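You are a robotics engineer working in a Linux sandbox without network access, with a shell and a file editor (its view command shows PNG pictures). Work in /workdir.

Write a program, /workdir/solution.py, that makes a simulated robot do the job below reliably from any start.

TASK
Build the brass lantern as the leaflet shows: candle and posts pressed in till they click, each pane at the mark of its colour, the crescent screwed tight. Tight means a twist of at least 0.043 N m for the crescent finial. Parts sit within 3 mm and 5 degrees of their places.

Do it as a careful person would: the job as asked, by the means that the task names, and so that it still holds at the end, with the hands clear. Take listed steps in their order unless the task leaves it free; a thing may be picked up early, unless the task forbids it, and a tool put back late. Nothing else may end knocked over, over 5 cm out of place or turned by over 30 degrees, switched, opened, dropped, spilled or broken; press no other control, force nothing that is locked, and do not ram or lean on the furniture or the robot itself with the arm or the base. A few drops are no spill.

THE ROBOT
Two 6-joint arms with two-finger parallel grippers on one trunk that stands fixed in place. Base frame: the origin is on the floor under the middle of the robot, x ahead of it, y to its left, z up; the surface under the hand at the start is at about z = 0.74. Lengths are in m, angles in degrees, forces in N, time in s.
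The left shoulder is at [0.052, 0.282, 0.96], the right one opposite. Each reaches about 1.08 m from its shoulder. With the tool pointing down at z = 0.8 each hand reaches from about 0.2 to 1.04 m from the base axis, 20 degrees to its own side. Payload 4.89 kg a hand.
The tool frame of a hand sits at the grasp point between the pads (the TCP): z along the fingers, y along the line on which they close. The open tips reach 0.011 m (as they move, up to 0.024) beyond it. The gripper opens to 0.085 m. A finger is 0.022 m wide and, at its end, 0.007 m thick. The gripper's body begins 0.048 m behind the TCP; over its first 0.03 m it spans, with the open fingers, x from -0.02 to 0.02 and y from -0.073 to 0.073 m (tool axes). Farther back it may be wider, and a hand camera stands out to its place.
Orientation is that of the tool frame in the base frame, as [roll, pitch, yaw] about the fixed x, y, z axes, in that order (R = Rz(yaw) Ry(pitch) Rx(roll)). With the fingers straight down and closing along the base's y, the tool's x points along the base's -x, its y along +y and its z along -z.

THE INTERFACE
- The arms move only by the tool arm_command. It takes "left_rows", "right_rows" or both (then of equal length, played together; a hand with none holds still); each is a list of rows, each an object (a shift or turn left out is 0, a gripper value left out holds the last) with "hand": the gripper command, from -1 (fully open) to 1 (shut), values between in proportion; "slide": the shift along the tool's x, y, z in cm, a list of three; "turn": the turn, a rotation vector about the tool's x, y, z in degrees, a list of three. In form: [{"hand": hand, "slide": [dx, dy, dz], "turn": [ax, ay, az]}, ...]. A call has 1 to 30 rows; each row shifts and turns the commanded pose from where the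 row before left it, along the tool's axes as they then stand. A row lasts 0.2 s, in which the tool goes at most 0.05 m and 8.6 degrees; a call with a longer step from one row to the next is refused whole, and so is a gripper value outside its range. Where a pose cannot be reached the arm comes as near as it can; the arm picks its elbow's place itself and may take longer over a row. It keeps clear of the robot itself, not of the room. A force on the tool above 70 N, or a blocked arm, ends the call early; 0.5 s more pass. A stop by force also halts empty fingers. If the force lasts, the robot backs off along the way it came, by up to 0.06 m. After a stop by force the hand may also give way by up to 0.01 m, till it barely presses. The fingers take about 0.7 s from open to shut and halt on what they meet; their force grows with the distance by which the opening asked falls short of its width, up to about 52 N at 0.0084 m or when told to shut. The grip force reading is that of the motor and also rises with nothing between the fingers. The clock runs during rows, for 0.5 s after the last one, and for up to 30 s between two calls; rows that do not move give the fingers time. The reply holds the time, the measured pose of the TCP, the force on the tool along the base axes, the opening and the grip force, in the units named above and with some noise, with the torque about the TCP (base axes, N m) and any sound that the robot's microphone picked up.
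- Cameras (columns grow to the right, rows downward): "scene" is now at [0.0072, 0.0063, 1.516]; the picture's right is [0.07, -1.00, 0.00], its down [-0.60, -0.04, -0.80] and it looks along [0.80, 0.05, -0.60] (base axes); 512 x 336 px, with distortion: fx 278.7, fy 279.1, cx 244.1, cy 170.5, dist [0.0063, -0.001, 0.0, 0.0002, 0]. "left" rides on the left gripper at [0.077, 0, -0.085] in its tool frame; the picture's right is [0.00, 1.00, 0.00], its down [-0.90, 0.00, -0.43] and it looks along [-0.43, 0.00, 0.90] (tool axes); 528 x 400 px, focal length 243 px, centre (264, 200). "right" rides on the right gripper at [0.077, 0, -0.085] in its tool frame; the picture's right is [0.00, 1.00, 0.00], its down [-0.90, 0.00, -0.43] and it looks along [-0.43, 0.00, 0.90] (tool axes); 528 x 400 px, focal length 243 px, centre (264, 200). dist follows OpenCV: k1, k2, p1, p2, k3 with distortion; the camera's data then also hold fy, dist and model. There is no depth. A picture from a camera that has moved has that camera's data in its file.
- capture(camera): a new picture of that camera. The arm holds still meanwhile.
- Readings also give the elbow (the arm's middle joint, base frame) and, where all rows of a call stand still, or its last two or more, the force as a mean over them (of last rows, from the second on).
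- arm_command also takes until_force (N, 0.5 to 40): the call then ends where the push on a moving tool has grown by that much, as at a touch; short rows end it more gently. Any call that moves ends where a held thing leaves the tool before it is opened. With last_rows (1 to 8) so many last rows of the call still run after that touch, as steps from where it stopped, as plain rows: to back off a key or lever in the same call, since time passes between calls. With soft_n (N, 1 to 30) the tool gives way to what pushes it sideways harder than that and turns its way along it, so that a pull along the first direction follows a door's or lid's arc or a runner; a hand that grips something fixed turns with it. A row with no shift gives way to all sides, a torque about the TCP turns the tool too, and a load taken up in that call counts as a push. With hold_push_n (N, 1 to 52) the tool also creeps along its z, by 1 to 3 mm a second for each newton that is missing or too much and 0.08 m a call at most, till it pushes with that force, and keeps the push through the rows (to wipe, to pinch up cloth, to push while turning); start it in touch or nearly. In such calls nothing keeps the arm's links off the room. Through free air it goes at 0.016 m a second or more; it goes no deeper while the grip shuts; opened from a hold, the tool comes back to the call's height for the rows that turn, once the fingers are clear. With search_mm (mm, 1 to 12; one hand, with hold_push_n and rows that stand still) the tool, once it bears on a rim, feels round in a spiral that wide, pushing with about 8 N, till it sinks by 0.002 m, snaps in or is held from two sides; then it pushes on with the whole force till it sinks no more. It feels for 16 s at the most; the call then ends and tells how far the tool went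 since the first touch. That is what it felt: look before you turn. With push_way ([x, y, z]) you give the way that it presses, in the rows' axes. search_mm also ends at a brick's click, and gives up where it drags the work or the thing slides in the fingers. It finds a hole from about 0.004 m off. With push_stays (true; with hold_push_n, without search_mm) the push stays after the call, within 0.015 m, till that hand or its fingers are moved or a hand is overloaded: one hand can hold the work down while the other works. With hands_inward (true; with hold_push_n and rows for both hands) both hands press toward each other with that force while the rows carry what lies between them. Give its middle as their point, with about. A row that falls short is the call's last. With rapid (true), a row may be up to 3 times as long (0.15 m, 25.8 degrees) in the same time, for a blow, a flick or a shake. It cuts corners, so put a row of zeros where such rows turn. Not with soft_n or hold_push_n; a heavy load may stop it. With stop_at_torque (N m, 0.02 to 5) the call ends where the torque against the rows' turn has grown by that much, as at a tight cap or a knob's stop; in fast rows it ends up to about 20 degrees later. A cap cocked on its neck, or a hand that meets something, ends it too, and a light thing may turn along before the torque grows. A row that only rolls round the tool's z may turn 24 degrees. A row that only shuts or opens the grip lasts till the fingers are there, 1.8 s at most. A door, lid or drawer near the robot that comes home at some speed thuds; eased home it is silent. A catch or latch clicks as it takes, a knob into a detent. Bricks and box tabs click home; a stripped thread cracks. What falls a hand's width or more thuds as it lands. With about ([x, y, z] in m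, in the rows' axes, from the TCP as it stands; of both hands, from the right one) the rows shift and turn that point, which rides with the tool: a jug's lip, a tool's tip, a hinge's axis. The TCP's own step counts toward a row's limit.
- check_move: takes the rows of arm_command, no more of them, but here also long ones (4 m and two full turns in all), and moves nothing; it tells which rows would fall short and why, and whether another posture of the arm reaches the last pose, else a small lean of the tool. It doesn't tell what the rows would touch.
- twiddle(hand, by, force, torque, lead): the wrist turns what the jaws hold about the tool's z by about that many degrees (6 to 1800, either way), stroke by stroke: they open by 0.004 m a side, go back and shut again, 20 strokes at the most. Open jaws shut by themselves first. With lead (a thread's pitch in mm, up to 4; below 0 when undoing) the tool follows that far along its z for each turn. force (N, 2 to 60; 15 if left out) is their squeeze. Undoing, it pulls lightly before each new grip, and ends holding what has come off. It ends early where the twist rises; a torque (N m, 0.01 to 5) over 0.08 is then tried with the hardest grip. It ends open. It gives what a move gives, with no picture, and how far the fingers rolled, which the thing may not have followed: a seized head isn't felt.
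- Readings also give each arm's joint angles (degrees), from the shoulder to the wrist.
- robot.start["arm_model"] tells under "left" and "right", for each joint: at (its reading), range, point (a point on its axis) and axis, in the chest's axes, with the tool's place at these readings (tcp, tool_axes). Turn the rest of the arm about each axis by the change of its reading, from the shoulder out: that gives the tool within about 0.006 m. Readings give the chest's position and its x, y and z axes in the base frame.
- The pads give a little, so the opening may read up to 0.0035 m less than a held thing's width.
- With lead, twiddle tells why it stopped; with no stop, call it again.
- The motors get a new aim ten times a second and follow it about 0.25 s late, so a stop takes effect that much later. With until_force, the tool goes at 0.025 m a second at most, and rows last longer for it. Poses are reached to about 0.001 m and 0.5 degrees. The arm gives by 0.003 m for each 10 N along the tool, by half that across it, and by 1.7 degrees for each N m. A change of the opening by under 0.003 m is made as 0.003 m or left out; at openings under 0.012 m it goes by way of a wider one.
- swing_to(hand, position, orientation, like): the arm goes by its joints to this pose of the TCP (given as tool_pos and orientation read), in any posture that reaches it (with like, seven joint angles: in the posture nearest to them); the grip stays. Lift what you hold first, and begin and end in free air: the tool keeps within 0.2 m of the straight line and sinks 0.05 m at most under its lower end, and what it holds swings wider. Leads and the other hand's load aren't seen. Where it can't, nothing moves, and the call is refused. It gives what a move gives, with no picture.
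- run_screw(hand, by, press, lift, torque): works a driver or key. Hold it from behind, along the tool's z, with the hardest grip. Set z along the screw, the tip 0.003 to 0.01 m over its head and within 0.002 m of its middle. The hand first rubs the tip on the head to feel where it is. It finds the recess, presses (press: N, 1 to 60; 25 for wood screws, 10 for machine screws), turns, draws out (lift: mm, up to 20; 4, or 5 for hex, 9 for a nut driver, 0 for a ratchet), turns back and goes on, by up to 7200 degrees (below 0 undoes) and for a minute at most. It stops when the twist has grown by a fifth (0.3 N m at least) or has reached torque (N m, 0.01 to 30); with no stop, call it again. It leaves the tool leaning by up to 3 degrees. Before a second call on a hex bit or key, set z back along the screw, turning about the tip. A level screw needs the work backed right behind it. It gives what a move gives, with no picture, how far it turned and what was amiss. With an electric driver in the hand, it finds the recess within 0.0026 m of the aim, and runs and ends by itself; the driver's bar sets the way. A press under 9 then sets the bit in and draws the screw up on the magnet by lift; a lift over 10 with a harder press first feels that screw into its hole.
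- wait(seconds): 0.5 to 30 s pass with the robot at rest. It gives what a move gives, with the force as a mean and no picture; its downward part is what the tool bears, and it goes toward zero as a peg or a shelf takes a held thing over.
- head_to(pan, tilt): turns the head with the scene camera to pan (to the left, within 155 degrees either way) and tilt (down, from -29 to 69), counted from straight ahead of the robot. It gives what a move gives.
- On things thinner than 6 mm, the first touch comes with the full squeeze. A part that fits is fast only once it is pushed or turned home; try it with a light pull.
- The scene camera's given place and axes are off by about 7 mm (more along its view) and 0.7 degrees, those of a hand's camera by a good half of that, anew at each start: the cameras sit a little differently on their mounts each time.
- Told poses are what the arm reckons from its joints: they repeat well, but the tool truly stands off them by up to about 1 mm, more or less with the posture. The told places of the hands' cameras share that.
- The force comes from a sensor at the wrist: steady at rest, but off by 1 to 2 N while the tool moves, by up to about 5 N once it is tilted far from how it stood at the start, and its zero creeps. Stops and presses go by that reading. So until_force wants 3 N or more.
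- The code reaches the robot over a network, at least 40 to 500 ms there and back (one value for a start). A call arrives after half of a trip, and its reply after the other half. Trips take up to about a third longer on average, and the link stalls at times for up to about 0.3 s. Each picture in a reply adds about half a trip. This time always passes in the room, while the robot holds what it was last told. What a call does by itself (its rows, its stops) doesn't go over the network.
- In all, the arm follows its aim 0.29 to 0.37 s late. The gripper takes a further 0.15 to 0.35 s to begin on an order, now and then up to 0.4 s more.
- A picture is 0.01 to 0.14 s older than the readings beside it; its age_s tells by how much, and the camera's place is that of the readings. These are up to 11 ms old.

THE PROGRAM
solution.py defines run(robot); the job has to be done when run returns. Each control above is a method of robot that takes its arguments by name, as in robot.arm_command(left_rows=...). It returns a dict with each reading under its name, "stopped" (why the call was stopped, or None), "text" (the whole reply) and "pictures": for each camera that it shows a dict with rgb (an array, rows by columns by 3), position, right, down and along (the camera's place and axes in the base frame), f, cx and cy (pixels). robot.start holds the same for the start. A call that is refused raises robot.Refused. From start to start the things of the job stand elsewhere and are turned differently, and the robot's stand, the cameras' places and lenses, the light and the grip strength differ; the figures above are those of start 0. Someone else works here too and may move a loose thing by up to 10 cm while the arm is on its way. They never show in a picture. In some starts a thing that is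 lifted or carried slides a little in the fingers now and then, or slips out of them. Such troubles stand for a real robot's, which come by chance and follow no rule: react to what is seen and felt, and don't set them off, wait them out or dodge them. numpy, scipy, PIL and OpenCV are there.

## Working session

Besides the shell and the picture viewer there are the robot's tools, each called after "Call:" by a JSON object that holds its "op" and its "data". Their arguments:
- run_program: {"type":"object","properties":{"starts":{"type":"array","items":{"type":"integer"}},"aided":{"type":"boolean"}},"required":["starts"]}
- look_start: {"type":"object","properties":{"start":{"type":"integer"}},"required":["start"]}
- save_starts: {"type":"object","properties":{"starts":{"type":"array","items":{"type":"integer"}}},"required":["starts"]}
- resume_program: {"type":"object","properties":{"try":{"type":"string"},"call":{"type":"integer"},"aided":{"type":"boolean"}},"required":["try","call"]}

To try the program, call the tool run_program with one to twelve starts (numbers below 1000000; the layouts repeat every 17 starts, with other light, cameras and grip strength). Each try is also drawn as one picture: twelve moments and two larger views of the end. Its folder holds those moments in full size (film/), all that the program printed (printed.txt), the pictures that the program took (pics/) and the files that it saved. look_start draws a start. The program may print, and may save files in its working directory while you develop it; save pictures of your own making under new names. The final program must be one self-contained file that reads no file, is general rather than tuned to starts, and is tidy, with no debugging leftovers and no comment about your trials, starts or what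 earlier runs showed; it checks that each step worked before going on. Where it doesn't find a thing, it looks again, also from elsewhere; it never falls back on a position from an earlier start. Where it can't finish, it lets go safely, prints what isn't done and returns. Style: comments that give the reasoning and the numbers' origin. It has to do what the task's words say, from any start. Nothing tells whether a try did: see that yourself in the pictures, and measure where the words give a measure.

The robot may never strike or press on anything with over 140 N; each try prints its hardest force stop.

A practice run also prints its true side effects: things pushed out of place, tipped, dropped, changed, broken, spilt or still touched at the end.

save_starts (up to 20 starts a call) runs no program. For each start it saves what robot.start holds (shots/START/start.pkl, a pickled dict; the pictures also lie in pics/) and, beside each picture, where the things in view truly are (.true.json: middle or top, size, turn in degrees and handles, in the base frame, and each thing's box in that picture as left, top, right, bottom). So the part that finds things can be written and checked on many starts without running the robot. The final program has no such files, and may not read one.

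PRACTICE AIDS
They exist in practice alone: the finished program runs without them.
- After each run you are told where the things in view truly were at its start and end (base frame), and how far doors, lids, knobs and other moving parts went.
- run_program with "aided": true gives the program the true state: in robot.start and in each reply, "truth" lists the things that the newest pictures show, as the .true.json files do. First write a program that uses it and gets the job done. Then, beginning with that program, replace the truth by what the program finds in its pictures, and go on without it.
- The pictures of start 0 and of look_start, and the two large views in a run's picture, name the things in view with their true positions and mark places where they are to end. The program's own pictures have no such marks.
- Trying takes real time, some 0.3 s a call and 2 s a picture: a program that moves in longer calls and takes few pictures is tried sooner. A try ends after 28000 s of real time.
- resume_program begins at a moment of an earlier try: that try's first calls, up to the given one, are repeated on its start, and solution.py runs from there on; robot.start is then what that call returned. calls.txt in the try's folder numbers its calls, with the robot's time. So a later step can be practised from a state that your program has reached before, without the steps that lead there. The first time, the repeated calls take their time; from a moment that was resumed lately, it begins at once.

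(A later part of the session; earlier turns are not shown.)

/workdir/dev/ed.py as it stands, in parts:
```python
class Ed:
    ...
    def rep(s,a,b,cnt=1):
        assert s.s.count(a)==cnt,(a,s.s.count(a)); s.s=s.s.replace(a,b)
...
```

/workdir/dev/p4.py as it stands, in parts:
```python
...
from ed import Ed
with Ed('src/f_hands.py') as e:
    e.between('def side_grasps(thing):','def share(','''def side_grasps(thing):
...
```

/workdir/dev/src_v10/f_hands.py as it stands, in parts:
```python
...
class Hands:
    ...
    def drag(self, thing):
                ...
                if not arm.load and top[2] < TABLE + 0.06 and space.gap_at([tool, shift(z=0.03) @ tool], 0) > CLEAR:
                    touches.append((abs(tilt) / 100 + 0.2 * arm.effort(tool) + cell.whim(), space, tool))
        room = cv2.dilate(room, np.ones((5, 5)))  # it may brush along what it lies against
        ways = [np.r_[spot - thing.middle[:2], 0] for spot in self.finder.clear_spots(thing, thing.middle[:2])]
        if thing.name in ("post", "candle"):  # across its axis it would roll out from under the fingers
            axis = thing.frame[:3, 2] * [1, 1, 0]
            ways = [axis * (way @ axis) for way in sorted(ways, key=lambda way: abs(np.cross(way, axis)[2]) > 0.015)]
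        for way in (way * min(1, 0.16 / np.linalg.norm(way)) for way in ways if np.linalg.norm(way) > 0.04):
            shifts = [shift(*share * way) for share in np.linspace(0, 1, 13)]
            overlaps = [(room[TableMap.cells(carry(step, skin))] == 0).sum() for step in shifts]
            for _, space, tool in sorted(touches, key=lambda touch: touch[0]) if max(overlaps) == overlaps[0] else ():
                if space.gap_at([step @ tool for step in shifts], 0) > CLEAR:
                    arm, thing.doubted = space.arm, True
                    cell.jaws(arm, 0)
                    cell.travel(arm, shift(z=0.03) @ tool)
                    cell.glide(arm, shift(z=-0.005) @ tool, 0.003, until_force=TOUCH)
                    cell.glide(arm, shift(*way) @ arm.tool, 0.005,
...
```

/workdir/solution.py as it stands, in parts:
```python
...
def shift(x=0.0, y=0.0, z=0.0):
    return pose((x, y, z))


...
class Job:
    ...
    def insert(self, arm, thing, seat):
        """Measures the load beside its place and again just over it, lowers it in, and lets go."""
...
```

```bash
cd /workdir; cat src/c_vision.py
```

```text
# ---------------------------------------------------------------------------------------------
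# Seeing: colours, outlines, and fitting the solids to them
# ---------------------------------------------------------------------------------------------

FOCAL, CENTRE = 243.0, np.array([264.0, 200.0])  # the hand cameras, from the task
MOUNT = shift(0.077, 0, -0.085) @ turn("y", -25.5) @ turn("z", 90)  # camera axes: right, down, along


def ramp(value, none, full):
    return np.clip((value - none) / (full - none), 0, 1)


def hues(rgb):
    """Log ratios red to green and blue to green, which shade hardly changes. The 8 calms dark pixels."""
    logs = np.log(np.float32(rgb) + 8)
    return logs[..., 0] - logs[..., 1], logs[..., 2] - logs[..., 1]


class Eye:
    """What is particular to one hand camera: how it sits on the tool and its colour cast."""

    def __init__(self, rgb):
        self.mount = MOUNT
        u, v = hues(rgb)
        cloth = (u + v < -0.25) & (u < -0.05) & (v < 0) & (rgb[..., 1] > 40)
        self.cloth_hue = (np.median(u[cloth]), np.median(v[cloth])) if cloth.mean() > 0.05 else (-0.22, -0.21)

    def true_hues(self, rgb):
        """Hues counted from the cloth's, which takes the colour cast out: grey then lies at (0.22, 0.2),
        wood near (0.5, -0.2), brass from (0.3, -0.2) to (0.7, -2)."""
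        u, v = hues(rgb)
        return u - self.cloth_hue[0], v - self.cloth_hue[1]

    def likeness(self, rgb):
        """For each stuff and pixel, 0 to 1."""
        (u, v), light = self.true_hues(rgb), np.float32(rgb.max(-1))
        warm, lit = u - v, ramp(light, 25, 45)
        cloth = (ramp(abs(warm), 0.3, 0.15) * ramp(u + v, 0.36, 0.24) * ramp(u + v, -0.9, -0.6)
                 * ramp(light, 10, 22) * ramp(light, 215, 190))
        red = ramp(u + 0.4 * v, 0.5, 0.75) * lit
        green = ramp(u + v, -0.35, -0.6) * ramp(u, 0.15, -0.05) * lit
        blue = ramp(v, 0.3, 0.48) * lit
        yellow = ramp(warm, 0.25, 0.55) * ramp(u, -0.05, 0.15) * (1 - 0.8 * red)
        woody = ramp(u + 0.4 * v, 0.26, 0.36) * ramp(v, -1.2, -0.8)
        brass = np.maximum(yellow * (1 - 0.7 * woody), 0.8 * ramp(light, 220, 245) * (1 - woody))  # it may glare white
        white = ramp(u, 0.1, 0.18) * ramp(warm, 0.8, 0.55) * ramp(light, 45, 80) * (1 - blue)
        colour = np.max([red, green, blue], 0)
        return np.stack([cloth, brass, yellow * woody, white, red, green, blue, colour]).astype(np.float32)


def sample(image, pixels):
    """The image at fractional pixels (an array ... x 2 with two leading axes); 0 outside."""
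    return cv2.remap(image, np.ascontiguousarray(pixels, np.float32), None, cv2.INTER_LINEAR)


def viewpoint(point, heading, tilt, distance):
    """The tool pose whose camera looks at a point; the tool is tilted from straight down toward the heading."""
    return (shift(*point) @ turn("z", heading) @ turn("y", -tilt) @ DOWN
            @ shift(*-carry(MOUNT, [0, 0, distance])))


class Sight:
    """What a camera would see from a tool pose, given the robot's bulk."""

    SIZE = np.array([528, 400])

    def __init__(self, eye, tool, balls):
        self.eye, self.tool, self.balls = eye, tool, balls
        self.robot_depth = self._robot_depth()

    @property
    def camera(self):
        return self.tool @ self.eye.mount

    def _robot_depth(self):
        depth = np.full(self.SIZE[::-1], np.inf, np.float32)
        centres = carry(inverse(self.camera), self.balls[:, :3])
        for k in np.argsort(-centres[:, 2]):
            centre, radius = centres[k], self.balls[k, 3] + 1.5 * MM
            if centre[2] > 1.3 * radius:
                scale = FOCAL / centre[2]
                stretch = np.linalg.norm(centre) / centre[2]
                oval = (tuple(centre[:2] * scale + CENTRE), (2 * radius * scale * stretch, 2 * radius * scale),
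                        np.degrees(np.arctan2(centre[1], centre[0])))
                cv2.ellipse(depth, oval, float(centre[2] - radius), -1)
        return depth

    def project(self, points, camera=None):
        """Pixels and depths of points in the base frame."""
        local = carry(inverse(self.camera if camera is None else camera), points)
        return local[..., :2] / np.maximum(local[..., 2:], 1e-3) * FOCAL + CENTRE, local[..., 2]

    def shows(self, pixels, depth, border=4):
        """Whether points lie in the picture and in front of the robot."""
        index = np.clip(pixels, 0, self.SIZE - 1).astype(int)
        inside = np.all((pixels > border) & (pixels < self.SIZE - 1 - border), -1) & (depth > 0.05)
        return inside & (self.robot_depth[index[..., 1], index[..., 0]] > depth)

    def uncovered(self, things):
        """A mask of the pixels that none of the things takes up."""
        mask = np.ones(self.SIZE[::-1], np.uint8)
        for thing in things:
            for corners in thing.shape.pieces:
                pixels, depth = self.project(carry(thing.frame, corners))
                if depth.min() > 0.03:
                    cv2.fillConvexPoly(mask, cv2.convexHull(pixels.round().astype(np.int32)), 0)
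        return mask

    def cast(self, things, pixels, camera=None):
        """Depth, stuff and index of the first of the things at each pixel."""
        camera = self.camera if camera is None else camera
        rays = np.c_[(pixels - CENTRE) / FOCAL, np.ones(len(pixels))]
        depth, stuff, owner = np.full(len(rays), np.inf), np.full(len(rays), CLOTH), np.full(len(rays), -1)
        for index, thing in enumerate(things):
            local = inverse(thing.frame) @ camera
            hit, hit_stuff = thing.shape.cast(local[:3, 3], rays @ local[:3, :3].T)
            first = hit < depth
            depth[first], stuff[first], owner[first] = hit[first], hit_stuff[first], index
        return depth, stuff, owner


class View(Sight):
    """A sight with its picture."""

    def __init__(self, eye, tool, balls, rgb):
        super().__init__(eye, tool, balls)
        self.rgb = cv2.GaussianBlur(np.uint8(rgb), (0, 0), 0.6)

    def rgb_at(self, points, things=()):
        """The colours at those points that the robot and the things don't hide."""
        pixels, depth = self.project(points)
        seen = self.shows(pixels, depth) & (self.cast(things, pixels)[0] > depth - 6 * MM) & (depth < 0.55)
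        index = pixels[seen].round().astype(int)
        return self.rgb[index[:, 1], index[:, 0]]

    def belies(self, thing):
        """Whether bare cloth shows where the thing should be."""
        cloth = self.eye.likeness(self.rgb_at(carry(thing.frame, thing.shape.core)))[CLOTH]
        return len(cloth) > 0.5 * len(thing.shape.core) and cloth.mean() > 0.45


class Outline:
    """Points on a thing's edges at which this view should show a change of stuff."""

    def __init__(self, view, camera, thing, things):
        shape, local = thing.shape, inverse(thing.frame) @ camera
        start, end, one, other = shape.edges.transpose(1, 0, 2)
        facing = [((local[:3, 3] - start) * normal).sum(1) > 0 for normal in (one, other)]
        rim = facing[0] != facing[1]
        start, end, outward, stuff = start[rim], end[rim], (one + other)[rim], shape.stuffs[shape.edge_piece[rim]]

        def project(points):
            return view.project(points, local)

        # One point to every 3 pixels; the golden ratio spreads the remainders over short edges.
        lengths = np.minimum(np.linalg.norm(project(end)[0] - project(start)[0], axis=1), 300)
        counts = (lengths / 3 + np.arange(len(lengths)) * 0.618 % 1).astype(int)
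        edge = np.repeat(np.arange(len(counts)), counts)
        share = (np.arange(len(edge)) - (np.cumsum(counts) - counts)[edge] + 0.5) / counts[edge]
        points = start[edge] + share[:, None] * (end - start)[edge]
        pixels, depth = project(points)
        run = project(points + 0.01 * (end - start)[edge])[0] - pixels
        normals = run[:, ::-1] * [1, -1] / (np.linalg.norm(run, axis=1, keepdims=True) + 1e-12)
        normals *= np.sign(((project(points + 1e-4 * outward[edge])[0] - pixels) * normals).sum(1))[:, None]
        keep = view.shows(pixels + 2 * normals, depth) & view.shows(pixels - 2 * normals, depth)
        points, pixels, depth, normals, stuff = (each[keep] for each in (points, pixels, depth, normals, stuff[edge]))
        probes = np.vstack([pixels + offset * normals for offset in (-1.2, 0.3, 1.8)])
        hit, hit_stuff, owner = (a.reshape(3, -1) for a in view.cast(things, probes, camera))
        keep = ((owner[0] == things.index(thing)) & (hit_stuff[0] == stuff) & (hit[1] > depth - 3 * MM)
                & (hit_stuff[1] != stuff) & (hit_stuff[2] != stuff) & (hit[2] > depth - 12 * MM))
        self.thing, self.points, self.pixels, self.normals = thing, points[keep], pixels[keep], normals[keep]
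        self.inside, self.outside = stuff[keep], hit_stuff[2][keep]

    def slopes(self, camera, pivot):
        """Where the points show now, and how they move along their normals with a step of the pivot or the camera."""
        world = carry(self.thing.frame, self.points)
        local = carry(inverse(camera), world)
        slope = FOCAL / local[:, 2:] * np.c_[self.normals, -(self.normals * local[:, :2]).sum(1) / local[:, 2]]
        own = slope @ camera[:3, :3].T @ pivot[:3, :3]
        return (local[:, :2] / local[:, 2:] * FOCAL + CENTRE, np.c_[own, np.cross(carry(inverse(pivot), world), own)],
                -np.c_[slope, np.cross(local, slope)])

    def scan(self, view, span):
        """Along each point's normal: offsets (pixels), the colour change there, and how well it suits the edge."""
        offsets = np.arange(-span - 1.5, span + 1.6, 0.5)
        pixels = self.pixels[:, None] + offsets[:, None] * self.normals[:, None]
        rgb, rows = sample(view.rgb, pixels), np.arange(len(pixels))
        like, light = view.eye.likeness(rgb), rgb.mean(-1)
        tone = rgb - 0.8 * light[..., None]  # shiny brass is full of light and dark bands, so mostly the colour counts
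        inside, outside = like[self.inside, rows], like[self.outside, rows]
        outside = np.maximum(outside, 0.6 * (1 - inside))  # the room, the robot or a shadow may lie behind
        change = np.linalg.norm(tone[:, 5:-1] - tone[:, 1:-5], axis=-1)
        contrast = np.tanh(change / (0.3 * light[:, 3:-3] + 10))
        return offsets[3:-3], change, contrast * (0.15 + 0.85 * inside[:, :-6]) * (0.15 + 0.85 * outside[:, 6:])


def best_slide(scans, normals, span):
    """The shift in the picture that lays the most points on suitable edges."""
    offsets, suit = scans[0][0], np.vstack([scan[2] for scan in scans])
    steps = np.arange(-int(span), int(span) + 1)
    slides = np.array([(a, b) for a in steps for b in steps if np.hypot(a, b) <= span])
    index = ((slides @ normals.T - offsets[0]) * 2).round().astype(int).clip(0, len(offsets) - 1)
    score = suit[np.arange(len(normals)), index].sum(1)
    return slides[np.argmax(score * (1 - 0.2 * (slides ** 2).sum(1) / span ** 2))]


def pick_edges(scan, expected, width):
    """The best edge near the expected offset for each point, to a fraction of a pixel, and its weight."""
    offsets, change, suit = scan
    best = (suit * np.exp(-0.5 * ((offsets - expected[:, None]) / width) ** 2)).argmax(1)
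    near = change * (abs(offsets - offsets[best][:, None]) < 1.6)
    peak = np.maximum(near - 0.6 * near.max(1, keepdims=True), 0) + 1e-9 * (near > 0)
    return peak @ offsets / (peak.sum(1) + 1e-12), ramp(suit[np.arange(len(best)), best], 0.12, 0.5)


class Guess:
    """Things that move as one, and by how much they may be off: mm along and degrees about the axes of a pivot."""

    def __init__(self, things, spread, pivot=None):
        self.things, self.frames = things, [thing.frame for thing in things]
        self.pivot = shift(*things[0].middle) if pivot is None else pivot
        self.spread = np.r_[np.array(spread[:3]) * MM, np.radians(spread[3:])] + 1e-6
        self.points = 0  # after a fit: how many outline points should show,
        self.support = 0.0  # and which share of them lies on an edge

    @property
    def merit(self):
        """For choosing between fits to the same views. A quarter of the points find some edge by chance."""
        return self.points * (self.support - 0.25)

    def place(self, step):
        move = nudged(self.pivot, step) @ inverse(self.pivot)
        for thing, frame in zip(self.things, self.frames):
            thing.frame = move @ frame

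    def undo(self):
        self.place(np.zeros(6))


def fit(guesses, views, things, span=8, mount_spread=(0, 0), view_spread=None):
    """Moves the guesses until their outlines lie on the pictures' edges (robust least squares).

    span is how far off they may appear, in pixels. With mount_spread (mm, degrees) the cameras' seats are
    fitted too. view_spread gives for each view by how many mm its told pose may be off."""
    def spread(mm, degrees):
        return np.repeat([mm * MM, np.radians(degrees)], 3) + 1e-6

    eyes = list(dict.fromkeys(view.eye for view in views))
    mounts = [eye.mount for eye in eyes]
    view_spread = [0.5] * len(views) if view_spread is None else view_spread
    spreads = np.array([guess.spread for guess in guesses] + [spread(*mount_spread)] * len(eyes)
                       + [spread(mm, 0.1 * mm) for mm in view_spread])
    steps = np.zeros_like(spreads)

    def camera(v):
        e = eyes.index(views[v].eye)
        return nudged(views[v].tool @ nudged(mounts[e], steps[len(guesses) + e]), steps[v - len(views)])

    for stage, width in enumerate((3, 2, 1.3, 1)):
        reach = span if stage == 0 else span / 2 if stage == 1 else 0
        matches = []
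        for g, guess in enumerate(guesses):
            for v, view in enumerate(views):
                outlines = [Outline(view, camera(v), thing, things) for thing in guess.things]
                outlines = [outline for outline in outlines if len(outline.points)]
                if not outlines:
                    continue
                scans = [outline.scan(view, np.ceil(reach + 2 * width)) for outline in outlines]
                normals = np.vstack([outline.normals for outline in outlines])
                slide = best_slide(scans, normals, reach) if reach and len(normals) > 15 else np.zeros(2)
                for outline, scan in zip(outlines, scans):
                    offset, weight = pick_edges(scan, outline.normals @ slide, width)
                    matches.append((g, v, outline, outline.pixels + offset[:, None] * outline.normals, weight))
        for softness in (4 * width, width, 0.6 * width, 0.6 * width):
            hessian = np.diag(spreads.ravel() ** -2.0)
            gradient = steps.ravel() * spreads.ravel() ** -2.0
            tally = np.zeros((len(guesses), 2))
            for g, v, outline, found, weight in matches:
                pixels, by_thing, by_camera = outline.slopes(camera(v), nudged(guesses[g].pivot, steps[g]))
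                miss = ((pixels - found) * outline.normals).sum(1)
                jacobian = np.c_[by_thing, by_camera, by_camera]
                blocks = [g, len(guesses) + eyes.index(views[v].eye), len(steps) - len(views) + v]
                columns = (6 * np.array(blocks)[:, None] + np.arange(6)).ravel()
                trust = weight / (1 + (miss / softness) ** 2)  # one point counts as good to about a pixel
                hessian[np.ix_(columns, columns)] += jacobian.T @ (jacobian * trust[:, None])
                gradient[columns] += jacobian.T @ (miss * trust)
                tally[g] += len(miss), weight @ ramp(abs(miss), 1.8, 0.8)
            steps -= np.linalg.solve(hessian, gradient).reshape(-1, 6)
            for guess, step in zip(guesses, steps):
                guess.place(step)
    for guess, (points, agreeing) in zip(guesses, tally):
        guess.points, guess.support = int(points), agreeing / max(points, 1)
    if mount_spread[0]:
        for e, eye in enumerate(eyes):
            eye.mount = nudged(mounts[e], steps[len(guesses) + e])


def evidence(sight, thing, things):
    """What a picture from here would tell of a thing's pose: its share of a fit's normal equations."""
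    slopes = Outline(sight, sight.camera, thing, things).slopes(sight.camera, thing.frame)[1]
    return slopes.T @ slopes


def vagueness(known, thing):
    """By how many mm a thing's foot stays in doubt, given the sum of the evidence."""
    variance = np.diag(np.linalg.inv(known + np.diag(np.repeat([3 * MM, np.radians(4)], 3) ** -2.0)))
    rim = 0 if thing.period == ROUND else thing.shape.corners[:, 0].max()
    return np.sqrt(variance @ np.array([1, 1, 0.5, 0.03, 0.03, rim]) ** 2) / MM


class TableMap:
    """The views laid over the table at chosen heights. A surface looks alike in all views at its own height,
    and a place is empty if any view sees the cloth through it."""

    CELL, LAYER, PAD = 3 * MM, 8 * MM, 50
    XS, YS = np.arange(0.45, 1.3, CELL), np.arange(-0.78, 0.78, CELL)  # all that the arms can reach

    def __init__(self, views, known):
        self.views, self.known, self.layers = views, known, {}
        self.free = [view.uncovered(known) for view in views]

    def layer(self, level):
        """Each stuff's mean likeness over the views, 0 to 255; for the cloth the greatest."""
        if level not in self.layers:
            points = np.stack(np.broadcast_arrays(self.XS[:, None], self.YS, TABLE + level * self.LAYER), -1)
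            total, count = np.zeros((len(STUFFS), *points.shape[:2]), np.float32), 0
            for view, free in zip(self.views, self.free):
                pixels, depth = view.project(points)
                shown = view.shows(pixels, depth) & (depth < 0.65) & (sample(free, pixels) > 0)
                like = view.eye.likeness(sample(view.rgb, pixels)[shown])
                total[CLOTH, shown] = np.maximum(total[CLOTH, shown], like[CLOTH])
                total[1:, shown] += like[1:]
                count = count + shown
            total[1:] /= np.maximum(count, min(2, len(self.views)))
            self.layers[level] = np.pad(np.uint8(255 * total), ((0, 0), (self.PAD,) * 2, (self.PAD,) * 2))
        return self.layers[level]

    def bare(self):
        """The cells where cloth was seen."""
        return self.layer(0)[CLOTH, self.PAD:-self.PAD, self.PAD:-self.PAD] > 127

    def distance_to_edge(self):
        """For each cell, how far it lies inside the table's edge."""
        cloth = cv2.morphologyEx(self.bare().astype(np.uint8), cv2.MORPH_OPEN, np.ones((9, 9)))
        top = cv2.fillConvexPoly(np.zeros_like(cloth), cv2.convexHull(cv2.findNonZero(cloth)), 1)
        return cv2.distanceTransform(np.pad(top, 1), cv2.DIST_L2, 5)[1:-1, 1:-1] * self.CELL

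    def backdrop(self, things):
        """Points on a fence round all at the back that is neither cloth nor a part: the leaflet and the wall.
        The leaflet is an A3 card that leans back by 15 degrees or more."""
        other = ~self.bare() & (self.distance_to(things) > 0.03) & (self.XS[:, None] > 0.95)
        other = cv2.morphologyEx(other.astype(np.uint8), cv2.MORPH_OPEN, np.ones((15, 15)))
        i, j = np.nonzero(other > cv2.erode(other, np.ones((3, 3))))
        return np.vstack([np.c_[self.XS[i] + 0.27 * up, self.YS[j], np.full(len(i), TABLE + up)]
                          for up in np.arange(0, 0.3, 0.01)])

    @classmethod
    def cells(cls, points):
        """The indices of the cells nearest to some points."""
        return tuple(((points[..., k] - axis[0]) / cls.CELL).round().astype(int).clip(0, len(axis) - 1)
                     for k, axis in enumerate((cls.XS, cls.YS)))

    @classmethod
    def distance_to(cls, things):
        """For each cell, how far it lies from the nearest of the things, seen from above."""
        free = np.ones((len(cls.XS), len(cls.YS)), np.uint8)
        for thing in things:
            free[cls.cells(carry(thing.frame, thing.shape.skin))] = 0
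        return cv2.distanceTransform(free, cv2.DIST_L2, 5) * cls.CELL

    def search(self, layout, period):
        """The best few (score, pose on the table) for a layout, a list of (shape, pose over the table).
        period is the turn after which it looks the same."""
        def mean(stuff, points, yaw):
            """For each place, a stuff's mean likeness at points that lie thus from it."""
            total = np.zeros((len(self.XS), len(self.YS)), np.uint16)
            for i, j, level in (carry(turn("z", yaw), points) / [self.CELL, self.CELL, self.LAYER]).round().astype(int):
                total += self.layer(level)[stuff, i + self.PAD:, j + self.PAD:][:len(self.XS), :len(self.YS)]
            return np.float32(total) / 255 / len(points)

        faces, margin, core = self._probes(layout)
        yaws = np.arange(0, period, 6 if layout[0][0].radius > 0.04 else 12)
        # Its stuffs should show, cloth round it, and above all no cloth through it.
        scores = np.array([np.prod([mean(stuff, points, yaw) for stuff, points in faces.items()], 0) ** (1 / len(faces))
                           * mean(CLOTH, margin, yaw) * (1 - mean(CLOTH, core, yaw)) ** 6 for yaw in yaws])
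        scores[:, self.distance_to(self.known) < 6 * MM] = 0
        peaks = []
        for _ in range(6):
            k, i, j = np.unravel_index(scores.argmax(), scores.shape)
            peaks.append((scores[k, i, j], on_table(self.XS[i], self.YS[j], yaws[k])))
            # The map tells a turn badly, so other turns at the same place stay in the running.
            alike = abs((yaws - yaws[k] + period / 2) % period - period / 2) < 17
            scores[alike, max(i - 8, 0):i + 9, max(j - 8, 0):j + 9] = 0
        return [(score, spot) for score, spot in peaks if score > max(0.1, 0.6 * peaks[0][0])]

    @staticmethod
    def _probes(layout):
        """Points of a layout: of each stuff some that show from above, some on the table round it, some inside."""
        pick = np.random.default_rng(0)
        skin = np.vstack([carry(frame, shape.skin) for shape, frame in layout])
        points, stuffs = [], []
        for yaw in range(0, 360, 60):
            origin = carry(turn("z", yaw), [0.25, 0, 0.4])
            rays = pick.choice(skin, 300) - origin
            hits = [shape.cast(carry(inverse(frame), origin), rays @ frame[:3, :3]) for shape, frame in layout]
            depth, stuff = np.array(hits).transpose(1, 0, 2)
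            first = (depth.argmin(0), np.arange(len(rays)))
            met = np.isfinite(depth[first])
            points.append(origin + rays[met] * depth[first][met, None])
            stuffs.append(stuff[first][met].astype(int))
        points, stuffs = np.vstack(points), np.concatenate(stuffs)
        faces = {stuff: pick.choice(points[stuffs == stuff], 50)
                 for stuff in set(stuffs) if (stuffs == stuff).mean() > 0.02}
        around = pick.uniform(skin.min(0) - 0.015, skin.max(0) + 0.015, (4000, 3)) * [1, 1, 0]
        distance = cKDTree(skin[:, :2]).query(around[:, :2])[0]
        core = np.vstack([carry(frame, shape.core) for shape, frame in layout])
        return faces, around[(distance > 7 * MM) & (distance < 15 * MM)][:50], pick.choice(core, 50)


def leaning_poses(thing, views, known):
    """A few poses, at any slant, in which a thing fills what shows its colours and isn't a known thing.
    They are drawn at random round the likeliest points in space, and the best are bred in ever finer steps."""
    signs, dice, core = [], np.random.default_rng(0), thing.shape.core
    for view in views:
        like = view.eye.likeness(view.rgb)
        telling = view.uncovered([other for other in known if WOOD not in other.shape.stuffs])
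        telling = telling * np.isinf(view.robot_depth)
        signs.append((like[np.unique(thing.shape.stuffs)].max(0) - like[CLOTH] - 0.6 * like[WOOD]) * telling)

    def sign_at(points):
        total = np.zeros(points.shape[:2])
        for view, sign in zip(views, signs):
            pixels, depth = view.project(points)
            total += sample(sign, pixels) * (depth > 0.05) * (depth < 0.55)
        return np.where(points[..., 2] > TABLE - 2 * MM, total, -len(views))

    xs, ys = TableMap.XS[::2], TableMap.YS[::2]
    space = np.stack(np.broadcast_arrays(xs[:, None, None], ys[:, None], TABLE + np.arange(0.003, 0.13, 0.006)), -1)
    space = space.reshape(len(xs), -1, 3)
    seeds = space.reshape(-1, 3)[np.argsort(-sign_at(space), None)[:150]]
    probes, turns = dice.choice(core, 60), Rotation.random(20000, dice)
    places = dice.choice(seeds, len(turns)) - turns.apply(dice.choice(core, len(turns)) - thing.shape.middle)
    for step in (6, 4, 3, 2, 1.5, 1):
        points = places[:, None] + (probes - thing.shape.middle) @ turns.as_matrix().transpose(0, 2, 1)
        best = np.argsort(-sign_at(points).mean(1))[:200]
        finds = [pose(places[k], turns[k].as_matrix()) @ shift(*-thing.shape.middle) for k in best]
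        parents = np.repeat(best, 20)
        places = places[parents] + dice.normal(0, step * MM, (len(parents), 3))
        turns = Rotation.from_rotvec(dice.normal(0, step * MM / thing.shape.radius, (len(parents), 3))) * turns[parents]
    poses = []
    while finds and len(poses) < 4:
        poses.append(finds[0])
        filled = cKDTree(carry(finds[0], core))
        finds = [find for find in finds if filled.query(carry(find, probes))[0].max() > 0.012]
    return poses
```

```bash
cd /workdir; python - <<'E'
import sys; sys.path.insert(0,'dev')
from ed import Ed
with Ed('src/f_hands.py') as e:
    e.rep("[shift(*share * way) for share in np.linspace(0, 1, 13)]","[shift(*step) for step in np.linspace(np.zeros(3), way, 13)]")
E
python dev/build.py; cp -r src dev/src_v11; cp solution.py dev/solution_v11.py; awk 'length>120' solution.py | wc -l; wc -l solution.py; grep -n -i -E "truth|pickle|open\(|trial[s ]|start [0-9]" solution.py | grep -v "trials\b.*[=.(]" | head; cd dev; OMP_NUM_THREADS=1 timeout 200 python zoo.py 034_start211 575 finial "beside base"
```

```text
0
2069 solution.py
beside base 0                DRAG [155.  39.]
beside base 120              FAIL no hand can grip the finial
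beside base 240              DRAG [  14. -159.]
```

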